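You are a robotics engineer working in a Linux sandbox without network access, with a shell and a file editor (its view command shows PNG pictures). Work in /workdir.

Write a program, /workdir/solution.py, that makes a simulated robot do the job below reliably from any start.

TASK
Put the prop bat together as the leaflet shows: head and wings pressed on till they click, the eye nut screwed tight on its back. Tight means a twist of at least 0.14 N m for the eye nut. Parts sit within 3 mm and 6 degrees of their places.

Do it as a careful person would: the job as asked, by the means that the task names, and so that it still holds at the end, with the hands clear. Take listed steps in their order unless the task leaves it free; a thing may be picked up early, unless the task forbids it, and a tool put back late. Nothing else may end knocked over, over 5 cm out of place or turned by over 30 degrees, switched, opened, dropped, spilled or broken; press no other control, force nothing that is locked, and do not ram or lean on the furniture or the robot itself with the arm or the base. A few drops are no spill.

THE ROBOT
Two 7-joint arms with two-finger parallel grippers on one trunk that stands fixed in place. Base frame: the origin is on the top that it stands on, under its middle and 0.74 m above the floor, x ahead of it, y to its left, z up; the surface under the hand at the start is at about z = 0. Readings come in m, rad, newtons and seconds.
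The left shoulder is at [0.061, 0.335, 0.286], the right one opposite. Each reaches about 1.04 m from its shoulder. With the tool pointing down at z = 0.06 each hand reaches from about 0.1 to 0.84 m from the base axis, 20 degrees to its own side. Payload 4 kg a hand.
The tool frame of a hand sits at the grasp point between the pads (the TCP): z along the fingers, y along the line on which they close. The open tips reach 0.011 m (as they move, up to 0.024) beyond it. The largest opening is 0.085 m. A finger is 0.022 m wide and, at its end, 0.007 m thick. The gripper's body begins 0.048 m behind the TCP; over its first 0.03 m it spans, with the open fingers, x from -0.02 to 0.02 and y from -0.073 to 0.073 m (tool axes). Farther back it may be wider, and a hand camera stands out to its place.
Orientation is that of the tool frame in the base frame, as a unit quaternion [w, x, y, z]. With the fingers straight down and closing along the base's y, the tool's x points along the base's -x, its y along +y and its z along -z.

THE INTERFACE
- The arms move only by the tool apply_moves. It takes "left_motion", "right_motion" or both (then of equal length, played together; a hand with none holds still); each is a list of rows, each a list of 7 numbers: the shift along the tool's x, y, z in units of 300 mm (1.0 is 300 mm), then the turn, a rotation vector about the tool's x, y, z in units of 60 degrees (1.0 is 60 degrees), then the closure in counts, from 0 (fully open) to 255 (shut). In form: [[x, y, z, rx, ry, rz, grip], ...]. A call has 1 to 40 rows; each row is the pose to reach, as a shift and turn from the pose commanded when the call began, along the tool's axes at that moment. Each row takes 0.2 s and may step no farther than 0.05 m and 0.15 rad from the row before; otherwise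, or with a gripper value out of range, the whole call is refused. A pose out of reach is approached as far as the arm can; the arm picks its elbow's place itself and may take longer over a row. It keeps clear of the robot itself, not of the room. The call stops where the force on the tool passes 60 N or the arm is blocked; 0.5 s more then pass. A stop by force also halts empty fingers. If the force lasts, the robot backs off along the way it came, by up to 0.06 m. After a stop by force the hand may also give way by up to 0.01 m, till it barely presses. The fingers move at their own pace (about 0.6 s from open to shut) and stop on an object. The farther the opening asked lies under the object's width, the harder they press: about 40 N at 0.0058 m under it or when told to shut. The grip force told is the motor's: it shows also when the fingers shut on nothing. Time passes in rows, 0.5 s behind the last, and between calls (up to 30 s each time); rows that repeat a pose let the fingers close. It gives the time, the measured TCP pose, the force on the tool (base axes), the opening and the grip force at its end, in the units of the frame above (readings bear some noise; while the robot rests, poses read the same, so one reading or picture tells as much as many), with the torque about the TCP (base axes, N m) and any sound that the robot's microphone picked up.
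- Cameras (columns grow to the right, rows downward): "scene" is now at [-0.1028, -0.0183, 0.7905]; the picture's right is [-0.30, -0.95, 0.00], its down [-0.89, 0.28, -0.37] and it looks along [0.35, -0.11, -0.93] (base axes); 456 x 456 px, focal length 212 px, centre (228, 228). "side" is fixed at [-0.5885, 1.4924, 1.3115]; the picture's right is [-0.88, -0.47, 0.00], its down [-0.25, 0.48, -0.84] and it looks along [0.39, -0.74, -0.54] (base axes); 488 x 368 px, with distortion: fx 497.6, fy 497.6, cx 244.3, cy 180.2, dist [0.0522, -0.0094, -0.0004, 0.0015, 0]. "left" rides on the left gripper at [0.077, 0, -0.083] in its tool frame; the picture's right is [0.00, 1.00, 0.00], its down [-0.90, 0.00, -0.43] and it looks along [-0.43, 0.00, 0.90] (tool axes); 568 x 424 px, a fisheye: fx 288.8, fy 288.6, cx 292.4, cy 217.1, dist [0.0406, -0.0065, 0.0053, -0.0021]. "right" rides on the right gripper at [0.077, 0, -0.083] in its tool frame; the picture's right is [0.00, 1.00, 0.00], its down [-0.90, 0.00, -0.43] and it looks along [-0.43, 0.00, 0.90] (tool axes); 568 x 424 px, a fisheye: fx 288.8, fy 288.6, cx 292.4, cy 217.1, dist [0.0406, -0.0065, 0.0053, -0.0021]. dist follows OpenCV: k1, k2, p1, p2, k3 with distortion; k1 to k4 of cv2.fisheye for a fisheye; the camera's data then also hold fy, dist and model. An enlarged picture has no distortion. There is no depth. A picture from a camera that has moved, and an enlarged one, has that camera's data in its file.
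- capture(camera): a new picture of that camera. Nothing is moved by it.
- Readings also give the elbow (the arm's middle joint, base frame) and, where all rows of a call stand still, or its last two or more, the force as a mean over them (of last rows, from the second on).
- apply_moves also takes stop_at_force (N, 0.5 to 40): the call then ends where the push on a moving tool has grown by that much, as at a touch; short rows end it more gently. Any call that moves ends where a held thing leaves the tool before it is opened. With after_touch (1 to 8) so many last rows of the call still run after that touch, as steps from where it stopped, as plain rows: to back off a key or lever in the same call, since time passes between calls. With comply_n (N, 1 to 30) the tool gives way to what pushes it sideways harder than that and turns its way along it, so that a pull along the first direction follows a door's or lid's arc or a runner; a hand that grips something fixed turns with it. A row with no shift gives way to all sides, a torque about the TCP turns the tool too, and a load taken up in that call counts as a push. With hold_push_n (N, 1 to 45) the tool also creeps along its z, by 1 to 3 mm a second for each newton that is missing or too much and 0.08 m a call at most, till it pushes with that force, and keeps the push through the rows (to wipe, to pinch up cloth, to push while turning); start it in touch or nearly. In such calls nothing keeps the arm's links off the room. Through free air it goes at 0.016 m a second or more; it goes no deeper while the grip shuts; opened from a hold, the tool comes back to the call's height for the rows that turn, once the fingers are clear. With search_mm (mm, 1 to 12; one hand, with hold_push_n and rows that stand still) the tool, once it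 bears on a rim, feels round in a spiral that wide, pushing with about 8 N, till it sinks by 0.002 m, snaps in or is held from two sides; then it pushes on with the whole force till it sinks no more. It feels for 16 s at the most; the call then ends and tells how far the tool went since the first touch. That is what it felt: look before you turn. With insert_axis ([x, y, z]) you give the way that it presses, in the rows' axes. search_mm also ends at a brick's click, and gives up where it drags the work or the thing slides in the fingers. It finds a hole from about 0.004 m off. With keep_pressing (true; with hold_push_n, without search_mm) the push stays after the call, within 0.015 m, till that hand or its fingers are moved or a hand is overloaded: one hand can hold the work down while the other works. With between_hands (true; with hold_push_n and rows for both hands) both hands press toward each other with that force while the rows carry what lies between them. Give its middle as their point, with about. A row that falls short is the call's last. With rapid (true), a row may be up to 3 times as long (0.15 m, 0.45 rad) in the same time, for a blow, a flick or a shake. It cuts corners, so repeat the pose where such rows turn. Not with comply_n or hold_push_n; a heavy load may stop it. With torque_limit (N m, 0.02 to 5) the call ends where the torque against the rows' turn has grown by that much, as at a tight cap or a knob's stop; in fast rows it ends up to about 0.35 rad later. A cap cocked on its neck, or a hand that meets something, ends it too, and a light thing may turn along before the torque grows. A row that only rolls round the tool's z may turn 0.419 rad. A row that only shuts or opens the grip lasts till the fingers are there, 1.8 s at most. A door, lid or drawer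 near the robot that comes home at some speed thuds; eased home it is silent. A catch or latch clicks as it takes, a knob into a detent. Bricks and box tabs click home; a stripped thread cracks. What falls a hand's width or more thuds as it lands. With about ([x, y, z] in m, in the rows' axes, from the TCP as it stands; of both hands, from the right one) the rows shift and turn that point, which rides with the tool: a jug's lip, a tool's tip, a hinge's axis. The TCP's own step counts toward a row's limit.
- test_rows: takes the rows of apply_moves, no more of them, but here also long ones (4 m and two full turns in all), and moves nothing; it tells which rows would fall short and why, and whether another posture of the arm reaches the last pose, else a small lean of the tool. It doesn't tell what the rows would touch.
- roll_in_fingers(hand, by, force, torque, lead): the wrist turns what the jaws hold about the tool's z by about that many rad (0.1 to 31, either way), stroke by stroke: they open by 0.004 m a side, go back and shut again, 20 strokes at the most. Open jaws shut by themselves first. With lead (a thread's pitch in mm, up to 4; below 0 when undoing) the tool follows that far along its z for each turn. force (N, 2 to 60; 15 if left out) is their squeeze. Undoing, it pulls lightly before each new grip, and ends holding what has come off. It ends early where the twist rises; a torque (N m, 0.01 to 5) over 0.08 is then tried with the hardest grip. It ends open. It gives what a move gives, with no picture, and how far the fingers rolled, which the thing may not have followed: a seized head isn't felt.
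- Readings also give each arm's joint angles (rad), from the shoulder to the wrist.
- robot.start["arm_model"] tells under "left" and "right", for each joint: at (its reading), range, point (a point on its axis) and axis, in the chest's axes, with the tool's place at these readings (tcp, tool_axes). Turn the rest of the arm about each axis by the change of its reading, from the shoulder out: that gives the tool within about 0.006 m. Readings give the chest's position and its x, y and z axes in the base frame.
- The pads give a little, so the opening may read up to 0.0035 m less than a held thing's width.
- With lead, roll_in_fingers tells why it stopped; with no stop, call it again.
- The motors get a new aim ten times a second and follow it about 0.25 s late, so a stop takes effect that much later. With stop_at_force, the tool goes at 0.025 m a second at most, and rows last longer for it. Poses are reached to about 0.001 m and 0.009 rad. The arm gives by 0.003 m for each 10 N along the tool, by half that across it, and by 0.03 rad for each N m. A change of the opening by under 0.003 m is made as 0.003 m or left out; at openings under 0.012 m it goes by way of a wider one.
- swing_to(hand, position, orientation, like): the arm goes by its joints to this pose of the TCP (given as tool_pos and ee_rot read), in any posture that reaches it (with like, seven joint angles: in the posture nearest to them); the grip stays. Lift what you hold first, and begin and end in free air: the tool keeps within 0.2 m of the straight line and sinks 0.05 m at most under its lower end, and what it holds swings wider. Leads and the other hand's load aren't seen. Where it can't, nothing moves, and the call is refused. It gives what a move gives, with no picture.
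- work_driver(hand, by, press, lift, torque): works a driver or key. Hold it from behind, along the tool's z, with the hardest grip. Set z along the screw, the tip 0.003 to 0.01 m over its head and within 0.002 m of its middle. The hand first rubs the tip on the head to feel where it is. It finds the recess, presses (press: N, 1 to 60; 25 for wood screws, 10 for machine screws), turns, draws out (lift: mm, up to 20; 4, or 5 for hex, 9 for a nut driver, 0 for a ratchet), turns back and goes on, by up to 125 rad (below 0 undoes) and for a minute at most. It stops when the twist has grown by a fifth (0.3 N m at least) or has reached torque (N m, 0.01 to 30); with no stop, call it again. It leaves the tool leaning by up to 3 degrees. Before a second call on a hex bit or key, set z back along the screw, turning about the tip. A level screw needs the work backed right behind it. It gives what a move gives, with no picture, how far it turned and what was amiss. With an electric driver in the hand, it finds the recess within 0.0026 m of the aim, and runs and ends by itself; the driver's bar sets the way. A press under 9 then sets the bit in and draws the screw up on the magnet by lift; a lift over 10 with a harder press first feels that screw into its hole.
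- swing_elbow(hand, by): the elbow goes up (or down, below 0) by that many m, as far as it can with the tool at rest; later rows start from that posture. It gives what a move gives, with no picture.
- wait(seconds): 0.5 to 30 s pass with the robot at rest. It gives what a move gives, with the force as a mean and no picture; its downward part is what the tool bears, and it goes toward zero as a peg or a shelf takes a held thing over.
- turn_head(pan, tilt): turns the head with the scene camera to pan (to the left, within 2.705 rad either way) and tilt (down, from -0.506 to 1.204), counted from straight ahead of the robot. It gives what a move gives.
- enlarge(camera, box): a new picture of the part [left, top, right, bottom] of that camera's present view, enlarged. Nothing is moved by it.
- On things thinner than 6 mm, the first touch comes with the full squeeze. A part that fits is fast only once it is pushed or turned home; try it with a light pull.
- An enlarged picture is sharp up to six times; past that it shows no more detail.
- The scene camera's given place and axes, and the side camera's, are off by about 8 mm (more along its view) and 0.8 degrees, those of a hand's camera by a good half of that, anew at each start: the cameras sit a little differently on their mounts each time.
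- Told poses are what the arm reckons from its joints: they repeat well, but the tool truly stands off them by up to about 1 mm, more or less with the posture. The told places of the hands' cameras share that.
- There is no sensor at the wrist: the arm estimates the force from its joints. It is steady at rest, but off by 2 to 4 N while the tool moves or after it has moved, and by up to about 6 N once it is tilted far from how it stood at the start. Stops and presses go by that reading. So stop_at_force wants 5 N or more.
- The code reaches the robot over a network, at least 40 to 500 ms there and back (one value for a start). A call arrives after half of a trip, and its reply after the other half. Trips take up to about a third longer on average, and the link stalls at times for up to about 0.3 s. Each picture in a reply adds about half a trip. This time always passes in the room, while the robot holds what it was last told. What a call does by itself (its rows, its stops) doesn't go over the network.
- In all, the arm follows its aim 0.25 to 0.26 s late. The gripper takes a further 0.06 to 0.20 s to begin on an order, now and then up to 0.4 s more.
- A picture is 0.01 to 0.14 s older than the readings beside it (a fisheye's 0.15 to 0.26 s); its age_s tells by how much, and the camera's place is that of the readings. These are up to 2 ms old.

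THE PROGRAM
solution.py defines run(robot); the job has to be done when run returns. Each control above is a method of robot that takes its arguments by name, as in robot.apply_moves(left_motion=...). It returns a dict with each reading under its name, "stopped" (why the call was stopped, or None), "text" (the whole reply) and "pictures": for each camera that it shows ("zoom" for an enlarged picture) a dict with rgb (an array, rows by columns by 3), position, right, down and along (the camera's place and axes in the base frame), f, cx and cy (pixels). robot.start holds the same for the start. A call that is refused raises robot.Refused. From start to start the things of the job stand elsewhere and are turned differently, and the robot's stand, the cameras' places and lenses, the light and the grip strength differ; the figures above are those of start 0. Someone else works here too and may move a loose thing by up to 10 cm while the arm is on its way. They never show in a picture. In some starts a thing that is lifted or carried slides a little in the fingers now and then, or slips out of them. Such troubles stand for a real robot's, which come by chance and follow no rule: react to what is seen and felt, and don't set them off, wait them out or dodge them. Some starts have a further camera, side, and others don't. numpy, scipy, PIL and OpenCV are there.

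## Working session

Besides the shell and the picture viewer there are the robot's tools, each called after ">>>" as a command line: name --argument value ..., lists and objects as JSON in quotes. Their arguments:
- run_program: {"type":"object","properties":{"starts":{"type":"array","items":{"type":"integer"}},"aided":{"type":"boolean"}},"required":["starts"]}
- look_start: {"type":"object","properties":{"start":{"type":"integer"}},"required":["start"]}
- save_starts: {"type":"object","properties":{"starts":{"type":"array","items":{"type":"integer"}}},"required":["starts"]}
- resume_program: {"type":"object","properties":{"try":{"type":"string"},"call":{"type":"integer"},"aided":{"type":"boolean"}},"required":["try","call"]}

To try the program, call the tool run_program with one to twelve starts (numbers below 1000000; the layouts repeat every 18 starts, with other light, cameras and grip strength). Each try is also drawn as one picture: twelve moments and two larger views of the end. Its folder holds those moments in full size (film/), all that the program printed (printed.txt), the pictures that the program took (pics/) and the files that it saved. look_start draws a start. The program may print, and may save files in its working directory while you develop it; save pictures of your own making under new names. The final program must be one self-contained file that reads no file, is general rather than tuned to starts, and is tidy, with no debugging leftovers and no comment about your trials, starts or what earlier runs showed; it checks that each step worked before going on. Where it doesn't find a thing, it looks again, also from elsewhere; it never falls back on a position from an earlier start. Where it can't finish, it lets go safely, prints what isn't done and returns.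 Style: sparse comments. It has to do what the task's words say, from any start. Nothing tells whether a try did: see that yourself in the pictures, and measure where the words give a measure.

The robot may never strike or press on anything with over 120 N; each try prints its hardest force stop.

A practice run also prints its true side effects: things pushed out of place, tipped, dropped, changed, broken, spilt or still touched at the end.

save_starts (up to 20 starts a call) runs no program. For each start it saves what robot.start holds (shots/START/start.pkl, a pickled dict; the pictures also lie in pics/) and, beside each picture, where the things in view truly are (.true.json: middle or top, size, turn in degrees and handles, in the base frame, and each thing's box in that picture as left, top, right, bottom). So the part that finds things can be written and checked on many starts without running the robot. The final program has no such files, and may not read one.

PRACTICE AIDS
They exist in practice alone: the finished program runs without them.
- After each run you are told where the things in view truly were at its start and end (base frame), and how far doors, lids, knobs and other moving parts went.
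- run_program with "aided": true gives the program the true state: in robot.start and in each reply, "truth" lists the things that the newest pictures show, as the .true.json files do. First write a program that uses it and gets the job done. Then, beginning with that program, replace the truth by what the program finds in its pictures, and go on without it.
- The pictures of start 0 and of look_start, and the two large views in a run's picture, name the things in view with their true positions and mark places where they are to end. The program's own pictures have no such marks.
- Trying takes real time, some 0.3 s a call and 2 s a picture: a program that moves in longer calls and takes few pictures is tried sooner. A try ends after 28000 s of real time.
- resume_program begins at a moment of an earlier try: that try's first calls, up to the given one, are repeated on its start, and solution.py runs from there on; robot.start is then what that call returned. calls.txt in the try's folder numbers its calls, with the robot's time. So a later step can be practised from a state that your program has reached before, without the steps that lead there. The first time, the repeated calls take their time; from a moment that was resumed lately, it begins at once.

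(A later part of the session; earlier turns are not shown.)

View /tmp/a.png

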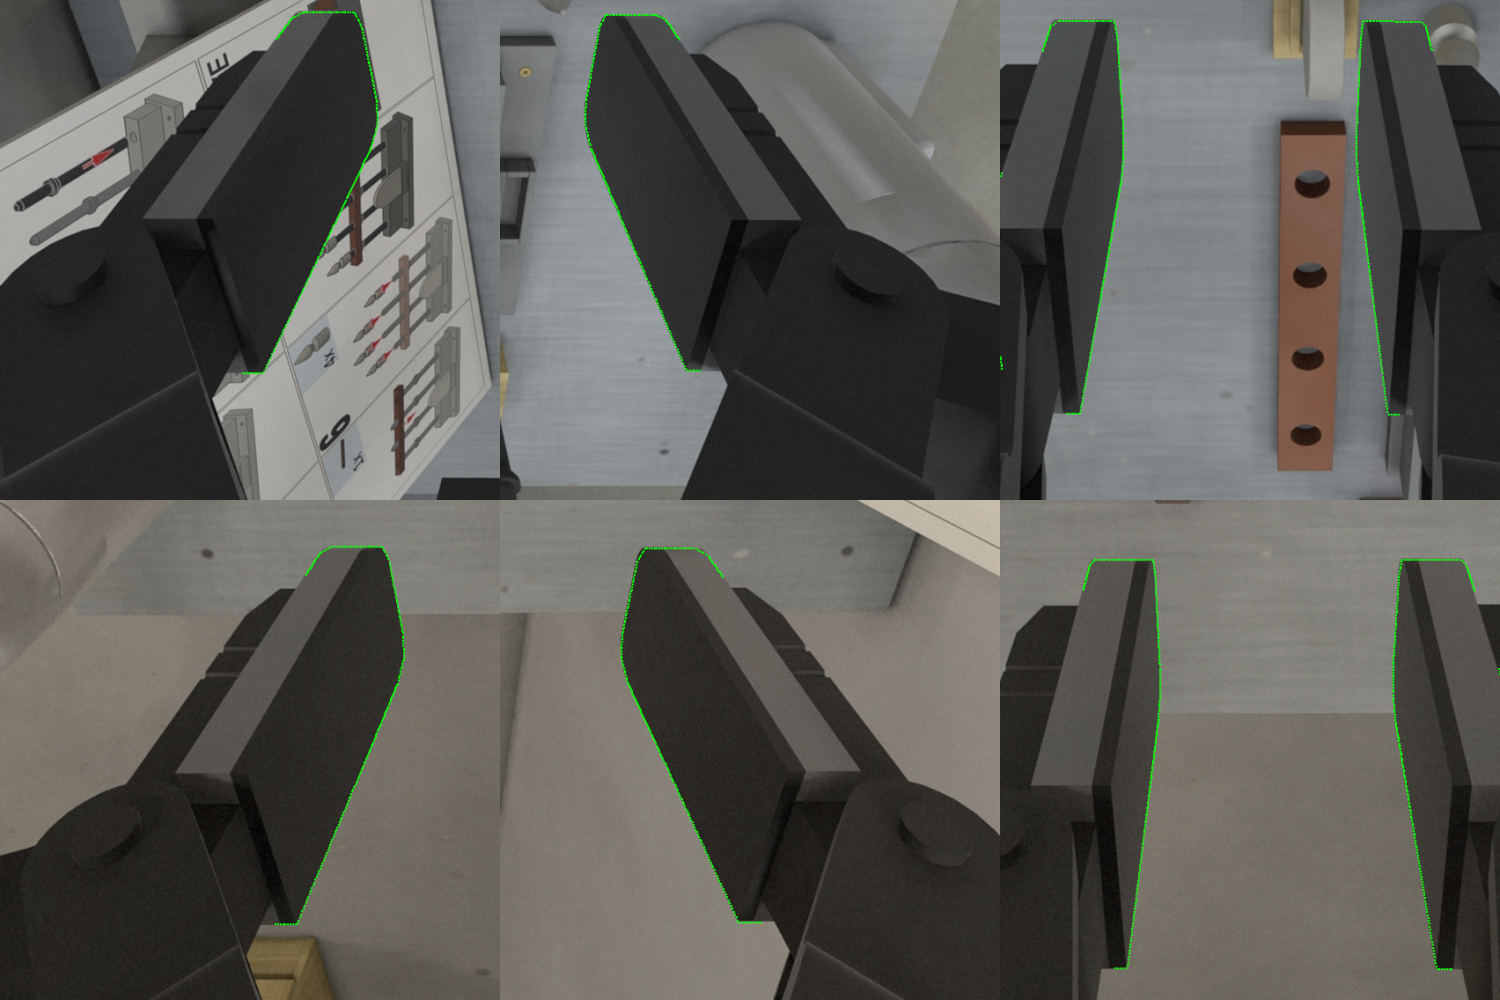

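```bash
cd /workdir && ls && ls src dev runs && cat src/a_math.py src/b_shapes.py src/c_vision.py
```

```text
dev
pics
runs
shots
solution.py
src
start0
dev:
base.py
d1.py
e1.py
e2.py
e3.py
e4.py
e5.py
e6.py
e7.py
e8.py
fitgeo.py
geo.pkl
geo.py
he.pkl
kin.py
layouts.py
lg.py
ns.py
rec.py
sheet.py
t1.py
t2.py
t3.py

runs:
002_start0
003_start3
004_start11
005_start11
006_start11
007_start11
008_start1
009_start1
010_start1
011_start1
012_start1
013_start1
014_start1
015_start9
016_start18
017_start18
018_start19
018_start20
018_start21
018_start22
018_start23
018_start24
018_start25
018_start26
018_start27
018_start30
018_start31
018_start32

src:
a_math.py
b_shapes.py
c_vision.py
"""Assembles the prop bat: head, left wing, right wing, eye nut."""
import cv2
import numpy as np
from numpy.linalg import inv, norm
from scipy import ndimage
from scipy.spatial import ConvexHull
from scipy.spatial.transform import Rotation

MM = 1e-3
DEG = np.pi / 180
UP = np.array([0.0, 0.0, 1.0])


class Setback(Exception):
    """A step did not work out and may be tried again."""


# ---------------------------------------------------------------- poses

def pose(at=(0, 0, 0), turn=(0, 0, 0)):
    T = np.eye(4)
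    T[:3, :3] = Rotation.from_rotvec(turn).as_matrix()
    T[:3, 3] = at
    return T


def frame(x, y, z, at):
    T = np.eye(4)
    T[:3, :3] = Rotation.from_matrix(np.column_stack([x, y, z])).as_matrix()
    T[:3, 3] = at
    return T


def flat(x, y, yaw, z=0.0):
    return pose((x, y, z), (0, 0, yaw))


def raised(T, dz):
    return pose((0, 0, dz)) @ T


def carry(T, points):
    return points @ np.swapaxes(T[..., :3, :3], -1, -2) + T[..., None, :3, 3]


def turn_of(T):
    return Rotation.from_matrix(T[..., :3, :3]).as_rotvec()


def yaw_of(T):
    return np.arctan2(T[1, 0], T[0, 0])


def wrap(angle):
    return (angle + np.pi) % (2 * np.pi) - np.pi


def unit(v):
    return np.asarray(v, float) / norm(v)


def apart(A, B):
    return norm(A[:3, 3] - B[:3, 3]), norm(turn_of(inv(A) @ B))


def blend(A, B, share):
    D = inv(A) @ B
    return A @ pose(D[:3, 3] * share, turn_of(D) * share)


FINGERS_DOWN = pose(turn=(np.pi, 0, 0))


# ---------------------------------------------------------------- shapes (mm)

def box(x, y, z):
    return np.array([[a, b, c] for a in x for b in y for c in z], float)


def ball(centre, radii, n=20):
    u, v = np.meshgrid(np.arange(n) * 2 * np.pi / n, np.linspace(-1, 1, n // 2 + 1)[1:-1] * np.pi / 2)
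    points = np.c_[(np.cos(u) * np.cos(v)).ravel(), (np.sin(u) * np.cos(v)).ravel(), np.sin(v).ravel()]
    return centre + np.vstack([points, UP, -UP]) * radii


def rod(a, b, radius, n=12):
    axis = unit(np.subtract(b, a))
    u = unit(np.cross(axis, UP if abs(axis[2]) < 0.9 else [0, 1, 0]))
    t = np.arange(n) * 2 * np.pi / n
    rim = radius * (np.outer(np.cos(t), u) + np.outer(np.sin(t), np.cross(axis, u)))
    return np.vstack([a + rim, b + rim])


def mirrored(hulls):
    return [h * [1, -1, 1] for h in hulls]


class Shape:
    """A union of convex hulls; the outline of `extra` ones is not looked for in pictures."""

    def __init__(self, hulls, extra=(), dark=True):
        self.dark = dark
        self.hulls = [h * MM for h in [*hulls, *extra]]
        self.points = np.vstack(self.hulls)
        self.middle = (self.points.min(0) + self.points.max(0)) / 2
        self.radius = norm(self.points - self.middle, axis=1).max()
        ends, faces = [], []
        for points in self.hulls[:len(hulls)]:
            hull = ConvexHull(points)
            normal = hull.equations[:, :3]
            for j in range(3):
                other = hull.neighbors[:, j]
                keep = (other > np.arange(len(other))) & ((normal * normal[other]).sum(1) < 0.99999)
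                ends.append(points[hull.simplices[keep][:, [(j + 1) % 3, (j + 2) % 3]]])
                faces.append(np.stack([normal[keep], normal[other[keep]]], 1))
        self.ends, self.faces = np.vstack(ends), np.vstack(faces)


def body_hulls():
    side = [box((4.7, 11.1), (27.8, 34.1), (53, 66.7)),
            rod((-32, 7, 55.3), (-49.8, 16.9, 54), 2), rod((-49.8, 16.9, 54), (-59.7, 14, 50), 2)]
    return [ball((-4, 0, 58), (38.6, 19.7, 17.7), 28), box((20, 57.3), (-8.8, 8.8), (46, 51.2)),
            box((-0.6, 16.6), (-39.3, 39.3), (51.8, 57.2)), box((45.7, 52), (-3.1, 3.1), (47, 60.6)),
            rod((-12, 0, 65), (-12, 0, 76.8), 7.9, 24), rod((-12, 0, 70), (-12, 0, 82.7), 2.8, 16),
            *side, *mirrored(side)]


def head_hulls():
    side = [np.vstack([ball((-1.2, 10.1, 33.5), (3.6, 7.9, 6.8), 8), ball((-1.2, 15.4, 49.2), 0.4, 6)]),
            ball((13.2, 7.4, 27), 3, 10)]
    return [box((-7.7, 7.7), (-7.7, 7.7), (0, 11.1)), ball((1.9, 0, 22.3), (14.9, 16, 13), 24),
            ball((15.8, 0, 18.6), (8, 7.5, 6), 16), *side, *mirrored(side)]


def wing_hulls():
    def skin(*corners):
        return np.array([[x, y, z] for x, y in corners for z in (0, 2.1)])

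    edge = [(-33.8, 8.3), (-25.8, 28.5), (-25.4, 39.5), (-29.9, 49.1), (-43.7, 61.3), (-28.2, 70.9), (-22, 80.7),
            (-24.4, 93.3), (-28.9, 103.8), (-10.1, 103.5), (-1.6, 107.3), (4.4, 114.4), (11.4, 135), (28.5, 99.2)]
    root, elbow, wrist = (2.2, 8), (8.9, 29.7), (29.1, 60.1)
    ribs = [(wrist, (37.1, 59.4)), (wrist, (-44.3, 61.1)), (wrist, (-28.8, 104.1)), (wrist, (26.8, 99.9)),
            ((26.8, 99.9), (10.3, 134.5))]
    hulls = [box((-7.7, 7.7), (-7.7, 7.7), (0, 15.3)), skin(edge[0], root, elbow), skin(edge[0], wrist, elbow),
             rod((*root, 2.8), (*elbow, 2.8), 4.4), rod((*elbow, 2.8), (*wrist, 2.8), 4.4)]
    hulls += [skin(wrist, a, b) for a, b in zip(edge, edge[1:])]
    return hulls + [rod((*a, 1.5), (*b, 1.5), 1.7, 8) for a, b in ribs]


def nut_hulls():
    def section(angle):
        t = np.arange(12) * np.pi / 6
        r = 11.4 + 3 * np.cos(t)
        return np.c_[r * np.cos(angle), 3 * np.sin(t), 21.5 + r * np.sin(angle)]

    ring = [np.vstack([section(a), section(a + np.pi / 9)]) for a in np.arange(18) * np.pi / 9]
    return [rod((0, 0, 0), (0, 0, 7.6), 8.5, 24), *ring]


def tip_reach(gap):
    """How far the finger tips stand beyond the TCP at this opening."""
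    return np.sqrt(0.0575 ** 2 - (gap / 2 - 0.0057) ** 2) - 0.0332


FP = dict(t=0.0, h=0.0, w=11.0, th=6.8, c=2.0, L=36.5)


def fingers(gap):
    h, t = gap / 2 / MM + FP['h'], tip_reach(gap) / MM + FP['t']
    w, c = FP['w'], FP['c']
    y = (h, h + FP['th'])
    pad = np.vstack([box((-w, w), y, (t - FP['L'], t - c)), box((0.29 * c - w, w - 0.29 * c), y, (t - 0.29 * c,)), box((c - w, w - c), y, (t,))])
    links = [np.vstack([box((-8, 8), (h + 6, h + 13), (t - 5,)), box((-8, 8), (h + 6, h + 17), (t - 40,))]),
             np.vstack([box((-20, 20), (h + 0.5, h + 15), (t - 58,)), box((-14, 14), (h + 1, h + 33), (t - 39, t - 56)),
                        box((-20, 20), (6, 68), (-76,))])]
    palm = np.vstack([box((-20, 20), (-33, 33), (-60,)), rod((0, 0, -72), (0, 0, -90), 38)])
    return Shape([pad, *mirrored([pad])], [*links, *mirrored(links), palm])


# ---------------------------------------------------------------- pictures

class Picture:
    def __init__(self, data, camera=None):
        self.data = data
        self.camera = frame(*(data[k] for k in ('right', 'down', 'along', 'position'))) if camera is None else camera
        self.size = data['rgb'].shape[:2]
        self.log = np.log(cv2.GaussianBlur(data['rgb'].astype(np.float32), (0, 0), 1.0) + 12)
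        self.hidden = np.zeros(self.size, bool)

    def project(self, points):
        d = self.data
        p = carry(inv(self.camera), points)
        xy = p[..., :2] / np.maximum(p[..., 2:], 1e-3)
        if d.get('model') == 'fisheye':
            r = norm(xy, axis=-1, keepdims=True) + 1e-12
            t = np.arctan(r)
            xy = xy / r * t * np.polyval([*d['dist'][::-1], 1], t * t)
        return xy * [d['f'], d.get('fy', d['f'])] + [d['cx'] - 0.5, d['cy'] - 0.5]

    def per_metre(self, point):
        return self.data['f'] / carry(inv(self.camera), point[None])[0, 2]

    def cover(self, hulls, T, grow=0):
        mask = np.zeros(self.size, np.uint8)
        for hull in hulls:
            corners = np.round(self.project(carry(T, hull)).clip(-2e4, 2e4) * 16).astype(np.int32)
            cv2.fillConvexPoly(mask, cv2.convexHull(corners), 1, cv2.LINE_8, 4)
        return cv2.dilate(mask, np.ones((2 * int(grow) + 1,) * 2, np.uint8)) > 0

    def sample(self, image, uv, outside=0):
        maps = np.ascontiguousarray(uv, np.float32)
        return cv2.remap(image.astype(np.float32), maps, None, cv2.INTER_LINEAR,
                         borderMode=cv2.BORDER_CONSTANT, borderValue=(outside,) * 3)


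def outline(picture, shape, T, count=260):
    """Points of the shape's silhouette, their pixels and the outward directions there."""
    eye = carry(inv(T), picture.camera[None, :3, 3])[0]
    facing = np.einsum('ijk,ik->ij', shape.faces, eye - shape.ends[:, 0]) > 0
    rim = facing[:, 0] != facing[:, 1]
    ends, outward = shape.ends[rim], shape.faces[rim].sum(1)
    chord = np.diff(picture.project(carry(T, ends)), axis=1)[:, 0]
    length = norm(chord, axis=1) + 1e-9
    run = np.cumsum(length)
    at = (np.arange(3 * count) + 0.5) * run[-1] / (3 * count)
    k = np.searchsorted(run, at)
    points = ends[k, 1] + ((run[k] - at) / length[k])[:, None] * (ends[k, 0] - ends[k, 1])
    uv = picture.project(carry(T, points))
    normal = chord[k][:, ::-1] * [1, -1] / length[k, None]
    normal *= np.sign(((picture.project(carry(T, points + 1e-4 * outward[k])) - uv) * normal).sum(1))[:, None]
    keep = picture.sample(picture.cover(shape.hulls, T), (uv + 2 * normal)[None])[0] < 0.5
    return points[keep], uv[keep], normal[keep]


def find_edges(picture, uv, normal, width, dark):
    """Offset and strength of the best edge within `width` pixels along each normal."""
    steps = np.arange(-width - 4, width + 4.01, 0.5)
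    profile = picture.sample(picture.log, uv[:, None] + steps[:, None] * normal[:, None], np.nan)
    slope = np.nan_to_num(2 * ndimage.gaussian_filter1d(profile, 2.0, axis=1, order=1))
    light = slope.mean(-1)
    colour = ((slope - light[..., None]) ** 2).sum(-1)
    strength = np.sqrt(light ** 2 + 9 * colour) * (np.where(light > 0, 1, 0.25) if dark else 1)
    peak = (strength >= np.roll(strength, 1, 1)) & (strength >= np.roll(strength, -1, 1)) & (abs(steps) <= width)
    score = strength * peak * np.exp(-0.75 * (steps / width) ** 2)
    k, row = score.argmax(1).clip(1, len(steps) - 2), np.arange(len(uv))
    a, b, c = (strength[row, k + j] for j in (-1, 0, 1))
    return steps[k] + (0.25 * (a - c) / np.minimum(a - 2 * b + c, -1e-9)).clip(-0.5, 0.5), b * (score.max(1) > 0)


def fit(sights, T, doubt, widths=(4, 4, 2.5, 2.5, 1.5, 1, 1, 0.6, 0.6), pivot=None):
    """Fits the pose T to outlines. `sights` are (picture, shape) pairs; `doubt` says how far T may be off
    along and about the base axes. Gives the pose, the share of the outline that matches and the share in view."""
    pivot = pose(carry(T, sights[0][1].middle[None])[0] if pivot is None else pivot)
    first, state = inv(pivot) @ T, np.zeros(6)
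    for width in widths:
        H = np.diag(1 / np.square(doubt))
        g = -H @ state
        matched = seen = total = 0
        for picture, shape in sights:
            points, uv, normal = outline(picture, shape, T)
            total += len(uv)
            free = picture.sample(picture.hidden, uv[None], 1)[0] < 0.5 if len(uv) else []
            if np.sum(free) < 8:
                continue
            points, uv, normal = points[free], uv[free], normal[free]
            scale = picture.per_metre(carry(T, points).mean(0))
            pixels = max(2.5, width * MM * scale)
            offset, strength = find_edges(picture, uv, normal, pixels, shape.dark)
            moved = [pivot @ pose(s[:3], s[3:]) @ first for s in state + 1e-5 * np.eye(6)]
            J = ((picture.project(carry(np.array(moved), points)) - uv) * normal).sum(-1).T / 1e-5
            weight = np.minimum(strength / 0.03, 1) / (1 + (offset / (0.3 * pixels)) ** 2)
            weight /= 12 * (0.08 * MM * scale + 0.2) ** 2
            H += J.T @ (J * weight[:, None])
            g += J.T @ (weight * offset)
            matched += np.sum((abs(offset) < 0.4 * MM * scale + 0.6) & (strength > 0.02))
            seen += len(uv)
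        state += np.linalg.solve(H, g)
        T = pivot @ pose(state[:3], state[3:]) @ first
    return T, matched / max(seen, 1), seen / max(total, 1)
```

```bash
cd /workdir && cat dev/ns.py dev/lg.py dev/rec.py dev/d1.py dev/layouts.py dev/t2.py dev/t3.py; nproc; free -g
```

```text
import sys,glob
sys.path.insert(0,'/workdir/dev')
from lg import *
for _f in sorted(glob.glob('/workdir/src/*.py')): exec(compile(open(_f).read(),_f,'exec'))
np.set_printoptions(precision=2,suppress=True,linewidth=200)
def toolpose(o,side):
    w,x,y,z=o[side+'_ee_rot']; return pose(o[side+'_tool_pos'],Rotation.from_quat([x,y,z,w]).as_rotvec())
def shots(run,start):
    st,L=load(run,start); last=st; out=[]
    for n,kw,o in L:
        if 'left_tool_pos' in o: last=o
        if n in('capture','enlarge'):
            s=kw['camera']; out.append(dict(kind=n,side=s,box=kw.get('box'),data=list(o['pictures'].values())[0],tool=toolpose(last,s),gap=last[s+'_finger_gap'],truth=o.get('truth')))
    return st,out
MID={'bat head':[5.3,0,24.7],'eye nut':[0,0,18.7],'bat body':[-1.6,0,42],'left bat wing':[-4.3,63.5,7.7],'right bat wing':[-4.3,-63.5,7.7]}
def truepose(t):
    T=flat(0,0,t['yaw']*DEG)@pose(turn=(t['tilt']*DEG,0,0)); T[:3,3]=np.array(t['centre'])-T[:3,:3]@MID[t['name']]*MM; return T
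def draw(pic,shape,T,im=None,col=(0,255,0)):
    im=pic.data['rgb'].copy() if im is None else im
    for u in outline(pic,shape,T)[1]:
        x,y=np.round(u).astype(int)
        if 0<=y<im.shape[0] and 0<=x<im.shape[1]: im[y:y+1+(im.shape[0]>450),x:x+1+(im.shape[0]>450)]=col if not pic.hidden[y,x] else (255,0,0)
    return im
RUNS=[(17,18)]+[(18,s) for s in (19,20,21,22,23,24,25,26,27,30,31,32)]
import pickle,glob,sys,cv2,numpy as np
def load(run,start='*'):
    d=glob.glob(f'/workdir/runs/{int(run):03d}_start{start}')[0]
    return pickle.load(open(d+'/log.pkl','rb'))
def sheet(ims,cols,size=None,gamma=0.8,tags=None,out='/tmp/a.png'):
    o=[]
    for i,im in enumerate(ims):
        if im.ndim==2: im=np.dstack([im]*3)
        if size: im=cv2.resize(im,(size,int(size*im.shape[0]/im.shape[1])),interpolation=cv2.INTER_AREA)
        im=(255*(im/255.)**gamma).astype(np.uint8).copy()
        if tags: cv2.putText(im,str(tags[i]),(4,16),0,0.5,(255,255,0),1)
        o.append(im)
    h=max(i.shape[0] for i in o); w=max(i.shape[1] for i in o)
    S=np.zeros((((len(o)+cols-1)//cols)*h,cols*w,3),np.uint8)
    for i,im in enumerate(o):
        r,c=divmod(i,cols); S[r*h:r*h+im.shape[0],c*w:c*w+im.shape[1]]=im
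    cv2.imwrite(out,S[:,:,::-1])

# ---- development only: records every call
import pickle as _pickle
class Rec:
    def __init__(s, r):
        s.__dict__['r'] = r; s.__dict__['log'] = []
    def __getattr__(s, n):
        v = getattr(s.r, n)
        if n in ('start', 'Refused'): return v
        def f(**kw):
            try: o = v(**kw)
            except s.r.Refused as e:
                s.log.append((n, kw, {'refused': str(e)})); raise
            s.log.append((n, kw, o)); return o
        return f
    def dump(s):
        _pickle.dump((s.r.start, s.log), open('log.pkl', 'wb'))

class Arm:
    def __init__(s, robot, side):
        s.robot=robot; s.side=side; s.last=robot.start; s.count=0; s.base=np.array([0.06,0.33 if side=='left' else -0.33]); s.sg=np.sign(robot.start['arm_model'][side]['axis'][0][2])
    @property
    def pose(s):
        w,x,y,z=s.last[s.side+'_ee_rot']; return pose(s.last[s.side+'_tool_pos'],Rotation.from_quat([x,y,z,w]).as_rotvec())
    def coords(s,T):
        d=T[:2,3]-s.base; az=np.arctan2(d[1],d[0]); L=pose(turn=(0,0,-az))@T; a=L[:3,2]
        ax=np.cross(-UP,a); tilt=ax/(norm(ax)+1e-12)*np.arccos(np.clip(-a[2],-1,1))
        return np.array([az,norm(d),T[2,3],tilt[0],tilt[1],yaw_of(pose(turn=-tilt)@L)])
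    def build(s,c):
        return flat(*s.base,c[0])@pose((c[1],0,c[2]),(c[3],c[4],0))@flat(0,0,c[5])@FINGERS_DOWN
    def route(s,B,near=False):
        a=s.coords(s.pose); b=s.coords(B); q7=s.sg*s.last[s.side+'_joint angles'][6]; a[5]=q7+wrap(a[5]-q7)
        if near: b[5]=a[5]+wrap(b[5]-a[5])
        d=b-a; n=int(max(1,np.ceil((abs(d[0])*max(a[1],b[1])+norm(d[1:3]))/0.045),np.ceil((abs(d[0]+d[5])+norm(d[3:5]))/0.13)))
        return [s.build(a+d*k/n) for k in range(1,n+1)]
    def rows(s,path):
        A=inv(s.pose); return [[*map(float,(A@T)[:3,3]/0.3),*map(float,turn_of(A@T)/(np.pi/3)),s.count] for T in path]
    def go(s,B,test=False,near=False):
        path=s.route(B,near)
        if test:
            t=s.robot.test_rows(**{s.side+'_motion':s.rows(path[::-2][::-1])})['text']
            if 'every row' not in t: print(t); return False
        while path:
            s.last=s.robot.apply_moves(**{s.side+'_motion':s.rows(path[:18] if len(path)>18 else path+path[-1:])}); path=path[18:]
            if 'short' in s.last['text'] or s.last['stopped']: print('SHORT',[(k,v) for k,v in s.last.items() if 'reach' in k]); return False
        print(s.side,np.round(B[:3,3],2),np.round(s.coords(B),2),s.last[s.side+'_joint angles'],np.round(s.nominal(B),2),np.round(apart(B,s.pose),4))
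        return True
    def nominal(s,T):
        d=T[:3,3]-0.3095*T[:3,2]-np.r_[s.base,0.286]; L1,L2=0.421,0.314
        q1=np.arctan2(d[1],d[0]); q4=np.arccos((d@d-L1**2-L2**2)/(2*L1*L2)); q2=np.arctan2(norm(d[:2]),d[2])-np.arctan2(L2*np.sin(q4),L1+L2*np.cos(q4))
        M=inv(flat(0,0,q1)@pose(turn=(0,q2+q4,0)))@T
        return np.array([s.sg*q1,q2,0,q4,-s.sg*np.arctan2(M[1,2],M[0,2]),np.arccos(M[2,2]),s.sg*wrap(np.pi-np.arctan2(M[2,1],-M[2,0]))])
    def swing(s,T):
        x,y,z,w=Rotation.from_matrix(T[:3,:3]).as_quat().tolist(); q=s.nominal(T); t0=s.last['time_s']
        try: s.last=s.robot.swing_to(hand=s.side,position=T[:3,3].tolist(),orientation=[w,x,y,z],like=q.tolist())
        except s.robot.Refused as e: print('REFUSED',e); return s.go(T)
        print('swing',s.side,np.round(q,2),s.last[s.side+'_joint angles'],s.last['time_s'])
    def elbow(s):
        s.last=s.robot.swing_elbow(hand=s.side,by=0.3); print('   elbow',s.last[s.side+'_joint angles'],s.last['time_s'],s.last['stopped'])
    def grip(s,c):
        s.count=c; s.last=s.robot.apply_moves(**{s.side+'_motion':[[0]*6+[c]]}); s.last=s.robot.apply_moves(**{s.side+'_motion':[[0]*6+[c]]})
def run(robot):
    robot=Rec(robot); R=Arm(robot,'right'); L=Arm(robot,'left')
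    down=lambda x,y,z,h: flat(x,y,h,z)@FINGERS_DOWN
    body=[t for t in robot.start['truth'] if t['name']=='bat body']
    for A in (L,R): A.go(raised(A.pose,0.40-A.pose[2,3]),near=True)
    park=lambda A:A.go(A.build([np.sign(A.base[1])*1.1,0.45,0.40,0,0,0]))
    for A in (L,R): A.swing(A.build([np.sign(A.base[1])*1.1,0.45,0.40,0,0,0]))
    for A,sg,ys in ((R,1,(-0.70,-0.45,-0.20,0.05)),(L,-1,(0.55,0.30,0.05,-0.2))):
        for y in ys:
            A.go(down(0.36,y,0.36,-sg*np.pi/2)); o=robot.capture(camera=A.side); robot.enlarge(camera=A.side,box=[130,50,450,250])
            body+=[t for t in o['truth'] if t['name']=='bat body']
        for c,boxes in ((0,([110,260,230,380],[360,260,480,380])),(170,([232,240,352,360],))):
            A.grip(c)
            for b in boxes: robot.enlarge(camera=A.side,box=b)
        A.grip(0)
        c=np.array(body[-1]['centre'])
        if 0.22<norm(c[:2]-A.base)<0.62:
            az=np.arctan2(*(c[:2]-A.base)[::-1])
            for tw,z in ((-2.2,0.2),(-1.1,0.3),(0,0.2),(1.1,0.3),(2.2,0.2)):
                h=az+tw; off=0.077-(z+0.083-0.04)*np.tan(0.30); T=down(c[0]-off*np.cos(h),c[1]-off*np.sin(h),z,h)
                if A.go(T,True): w=int(22/(z+0.043)); robot.enlarge(camera=A.side,box=[292-w,175-w,292+w,175+w])
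            A.elbow(); A.go(raised(A.pose,0.40-A.pose[2,3]),near=True)
        park(A)
    robot.dump()
import sys; sys.path.insert(0,'/workdir/dev')
import json,glob,pickle,numpy as np,cv2
from geo import *
P,_,_=pickle.load(open('/workdir/dev/geo.pkl','rb'))
MID={'bat head':[5.3,0,24.7],'eye nut':[0,0,18.7],'bat body':[-1.6,0,42],'left bat wing':[-4.3,63.5,7.7],'right bat wing':[-4.3,-63.5,7.7]}
def things(s):
    T={}
    for f in glob.glob(f'/workdir/shots/{s}/pics/*.true.json'):
        j=json.load(open(f)); L=j if isinstance(j,list) else j.get('things',j)
        for t in L: T[t['name']+('' if t['name'] in MID else str(t.get('centre')))]=t
    return T
def pose(t):
    R=rz(np.radians(t['yaw']))@rx(np.radians(t['tilt'])); return R,np.array(t['centre'])-R@MID[t['name']]*1e-3
HU={'bat body':m_body(P['body']),'bat head':m_head(P['head']),'eye nut':m_nut(P['nut']),'left bat wing':m_wing(P['wing']),'right bat wing':m_wing(P['wing'],-1)}
if __name__=='__main__':
  ims=[]
  for s in range(18):
    k=330; im=np.full((260,500,3),235,np.uint8); px=lambda p:np.round(np.c_[200-p[:,1]*k,240-p[:,0]*k]).astype(np.int32)
    for y in (0.33,0,-0.33): cv2.circle(im,tuple(px(np.array([[0.06*(y!=0),y]]))[0].tolist()),int(0.05*k),(120,120,120),-1)
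    for y in (0.33,-0.33): cv2.circle(im,tuple(px(np.array([[0.06,y]]))[0].tolist()),int(0.24*k),(120,120,220),1); cv2.circle(im,tuple(px(np.array([[0.06,y]]))[0].tolist()),int(0.70*k),(120,220,120),1)
    for n,t in things(s).items():
        if n in MID:
            R,o=pose(t)
            for h in HU[n]: cv2.fillConvexPoly(im,cv2.convexHull(px(h*1e-3@R.T+o)),{'bat body':(30,60,110),'bat head':(0,0,200),'eye nut':(0,160,0),'left bat wing':(200,60,0),'right bat wing':(0,0,0)}[n])
            if n=='bat body':
                for w,sg in (('left bat wing',1),('right bat wing',-1)):
                    for h in HU[w]: cv2.polylines(im,[cv2.convexHull(px((h+[8,31*sg,58])*1e-3@R.T+o))],True,(150,150,150))
        else:
            R=rz(np.radians(t['yaw'])); a,b,_=np.array(t['size'])/2
            cv2.polylines(im,[px(np.array([[a,b,0],[a,-b,0],[-a,-b,0],[-a,b,0]])@R.T+t['centre'])],True,(180,0,180))
    cv2.putText(im,str(s),(4,20),0,0.7,(0,0,0),2); cv2.rectangle(im,(0,0),(499,259),(0,0,0))
    ims.append(im)
  cv2.imwrite('/tmp/a.png',np.vstack([np.hstack(ims[i:i+3]) for i in range(0,18,3)]))
from ns import *
from scipy.optimize import least_squares
BODY=Shape(body_hulls())
HE={}; data={}
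for run,s in RUNS:
    st,S=shots(run,s)
    for side in ('right','left'):
        V=[z for z in S if z['side']==side and z['kind']=='enlarge' and z['box'][0]+z['box'][2]==584 and z['box'][1]+z['box'][3]==350]
        F=[z for z in S if z['side']==side and z['kind']=='enlarge' and z['box'][2]-z['box'][0]==120]
        for z in F: z['pic']=Picture(z['data']); z['M']=inv(z['tool'])@z['pic'].camera; z['pic'].camera=z['M']
        M=F[0]['M']
        T,q,v=fit([(z['pic'],fingers(z['gap'])) for z in F],np.eye(4),[5*MM]*3+[0.3*DEG]*3,widths=(14,14,10,6,4,2.5,1.5,1,0.6,0.6,0.4,0.4),pivot=M[:3,3])
        X=inv(M)@inv(T)@M; data[s,side]=(F,X,q)
        if len(V)>=3:
            P=[Picture(z['data']) for z in V]; C=[p.camera for p in P]; TB=truepose([t for t in V[0]['truth'] if t['name']=='bat body'][0]); TB[2,3]=0; Xm=X
            for rep in range(3):
                obs=[]
                for z,p,c in zip(V,P,C):
                    p.camera=c@Xm; p.hidden=p.cover(fingers(z['gap']).hulls,z['tool'],3)
                    Ti,qi,vi=fit([(p,BODY)],TB,[0.01,0.01,0.004,0.002,0.002,0.1],widths=(10,8,6,4,4,2.5,1.5,1,0.6,0.6)); obs.append((c,inv(p.camera)@Ti,qi))
                K=np.array([[-0.03,0,0.058],[0.03,0,0.058]])
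                def res(x):
                    return np.concatenate([(carry(c@pose(x[:3],x[3:6])@o,K)-carry(flat(*x[6:9]),K)).ravel()*np.array([1,1,0.5]*2)/0.0005*(qi>0.9) for c,o,qi in obs]+[x[3:6]/(0.5*DEG),x[:3]/0.01])
                r=least_squares(res,np.r_[Xm[:3,3],turn_of(Xm),TB[:2,3],yaw_of(TB)],x_scale=1e-3); x=r.x; Xm=pose(x[:3],x[3:6]); TB=flat(*x[6:9])
            if min(o[2] for o in obs)>0.9: HE[s,side]=(Xm,len(V))
            print(s,side,len(V),np.array([o[2] for o in obs]),x[:3]/MM,x[3:6]/DEG,f'rms {np.sqrt(np.mean(r.fun[:-6]**2))*0.5:.2f}')
pickle.dump((HE,data),open('dev/he.pkl','wb'))
from ns import *
HE,data=pickle.load(open('dev/he.pkl','rb'))
PAR=dict(t0=1.3,t1=1.4,h0=0,h1=0.1,w=11,th=6.3,c=3,L=36.8,x=0,y=0,sl=0)
def mk(p,z):
    k='0' if z['gap']>0.06 else '1'
    FP.update(t=p['t'+k],h=p['h'+k],w=p['w'],th=p['th'],c=p['c'],L=p['L']); return fingers(z['gap'])
SH={}
keys=[k for k in PAR if k not in('sl','h0','y')]
for it,w in enumerate((1.5,1.5,1,1,0.6,0.6,0.4,0.4,0.3)):
    A=np.eye(len(keys))*1e-2; B=np.zeros(len(keys)); rr=[]
    for key,(Xm,nv) in HE.items():
        Js=[];rs=[];ws=[];Jc=[]
        for z in data[key][0]:
            pic=z['pic']; pic.camera=pose(-SH.get(key,np.zeros(3))*MM)@z['M']@Xm; sh=mk(PAR,z); T=pose((PAR['x']*MM,PAR['y']*MM,0))
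            pts,uv,n=outline(pic,sh,T); ok=pic.sample(pic.hidden,uv[None],1)[0]<0.5; pts,uv,n=pts[ok],uv[ok],n[ok]; sc=pic.per_metre(pts.mean(0))*MM
            d,st=find_edges(pic,uv,n,w*sc,True); J=[]
            from scipy.spatial import cKDTree
            for k in keys:
                p2=dict(PAR); p2[k]+=0.05; _,uv2,n2=outline(pic,mk(p2,z),pose((p2['x']*MM,p2['y']*MM,0)),900); i=cKDTree(uv2).query(uv)[1]
                J.append(np.clip(((uv2[i]-uv)*n2[i]).sum(1)/0.05/sc,-2,2))
            Js.append(np.array(J).T); rs.append(d/sc); ws.append(np.minimum(st/0.03,1)/(1+(d/sc/(0.3*w))**2))
            Jc.append(np.array([((pic.project(carry(T,pts)+1e-4*e)-uv)*n).sum(1)/sc*10 for e in np.eye(3)]).T)
        J=np.vstack(Js); r=np.concatenate(rs); W=np.concatenate(ws); Jc=np.vstack(Jc)
        K=np.linalg.solve(Jc.T@(Jc*W[:,None])+np.eye(3)*0.5,(Jc*W[:,None]).T); r2=r-Jc@(K@r); J2=J-Jc@(K@J)
        SH[key]=SH.get(key,0)+K@r; A+=(J*W[:,None]).T@J2; B+=(J*W[:,None]).T@r2; rr.append(np.median(abs(r2)))
    x=np.linalg.solve(A,B)
    for k,v in zip(keys,x): PAR[k]+=v
    print(w,np.mean(rr).round(3),{k:round(float(v),2) for k,v in PAR.items()})
print(np.mean(list(SH.values()),0),np.std(list(SH.values()),0)); ims=[]
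for key in list(HE)[:2]:
    ims+=[draw(z['pic'],mk(PAR,z),pose((PAR['x']*MM,PAR['y']*MM,0))) for z in data[key][0]]
print([z['gap'] for z in data[key][0]])
sheet(ims,3,500)
2
               total        used        free      shared  buff/cache   available
Mem:               3           0           2           0           1           3
Swap:              0           0           0
```

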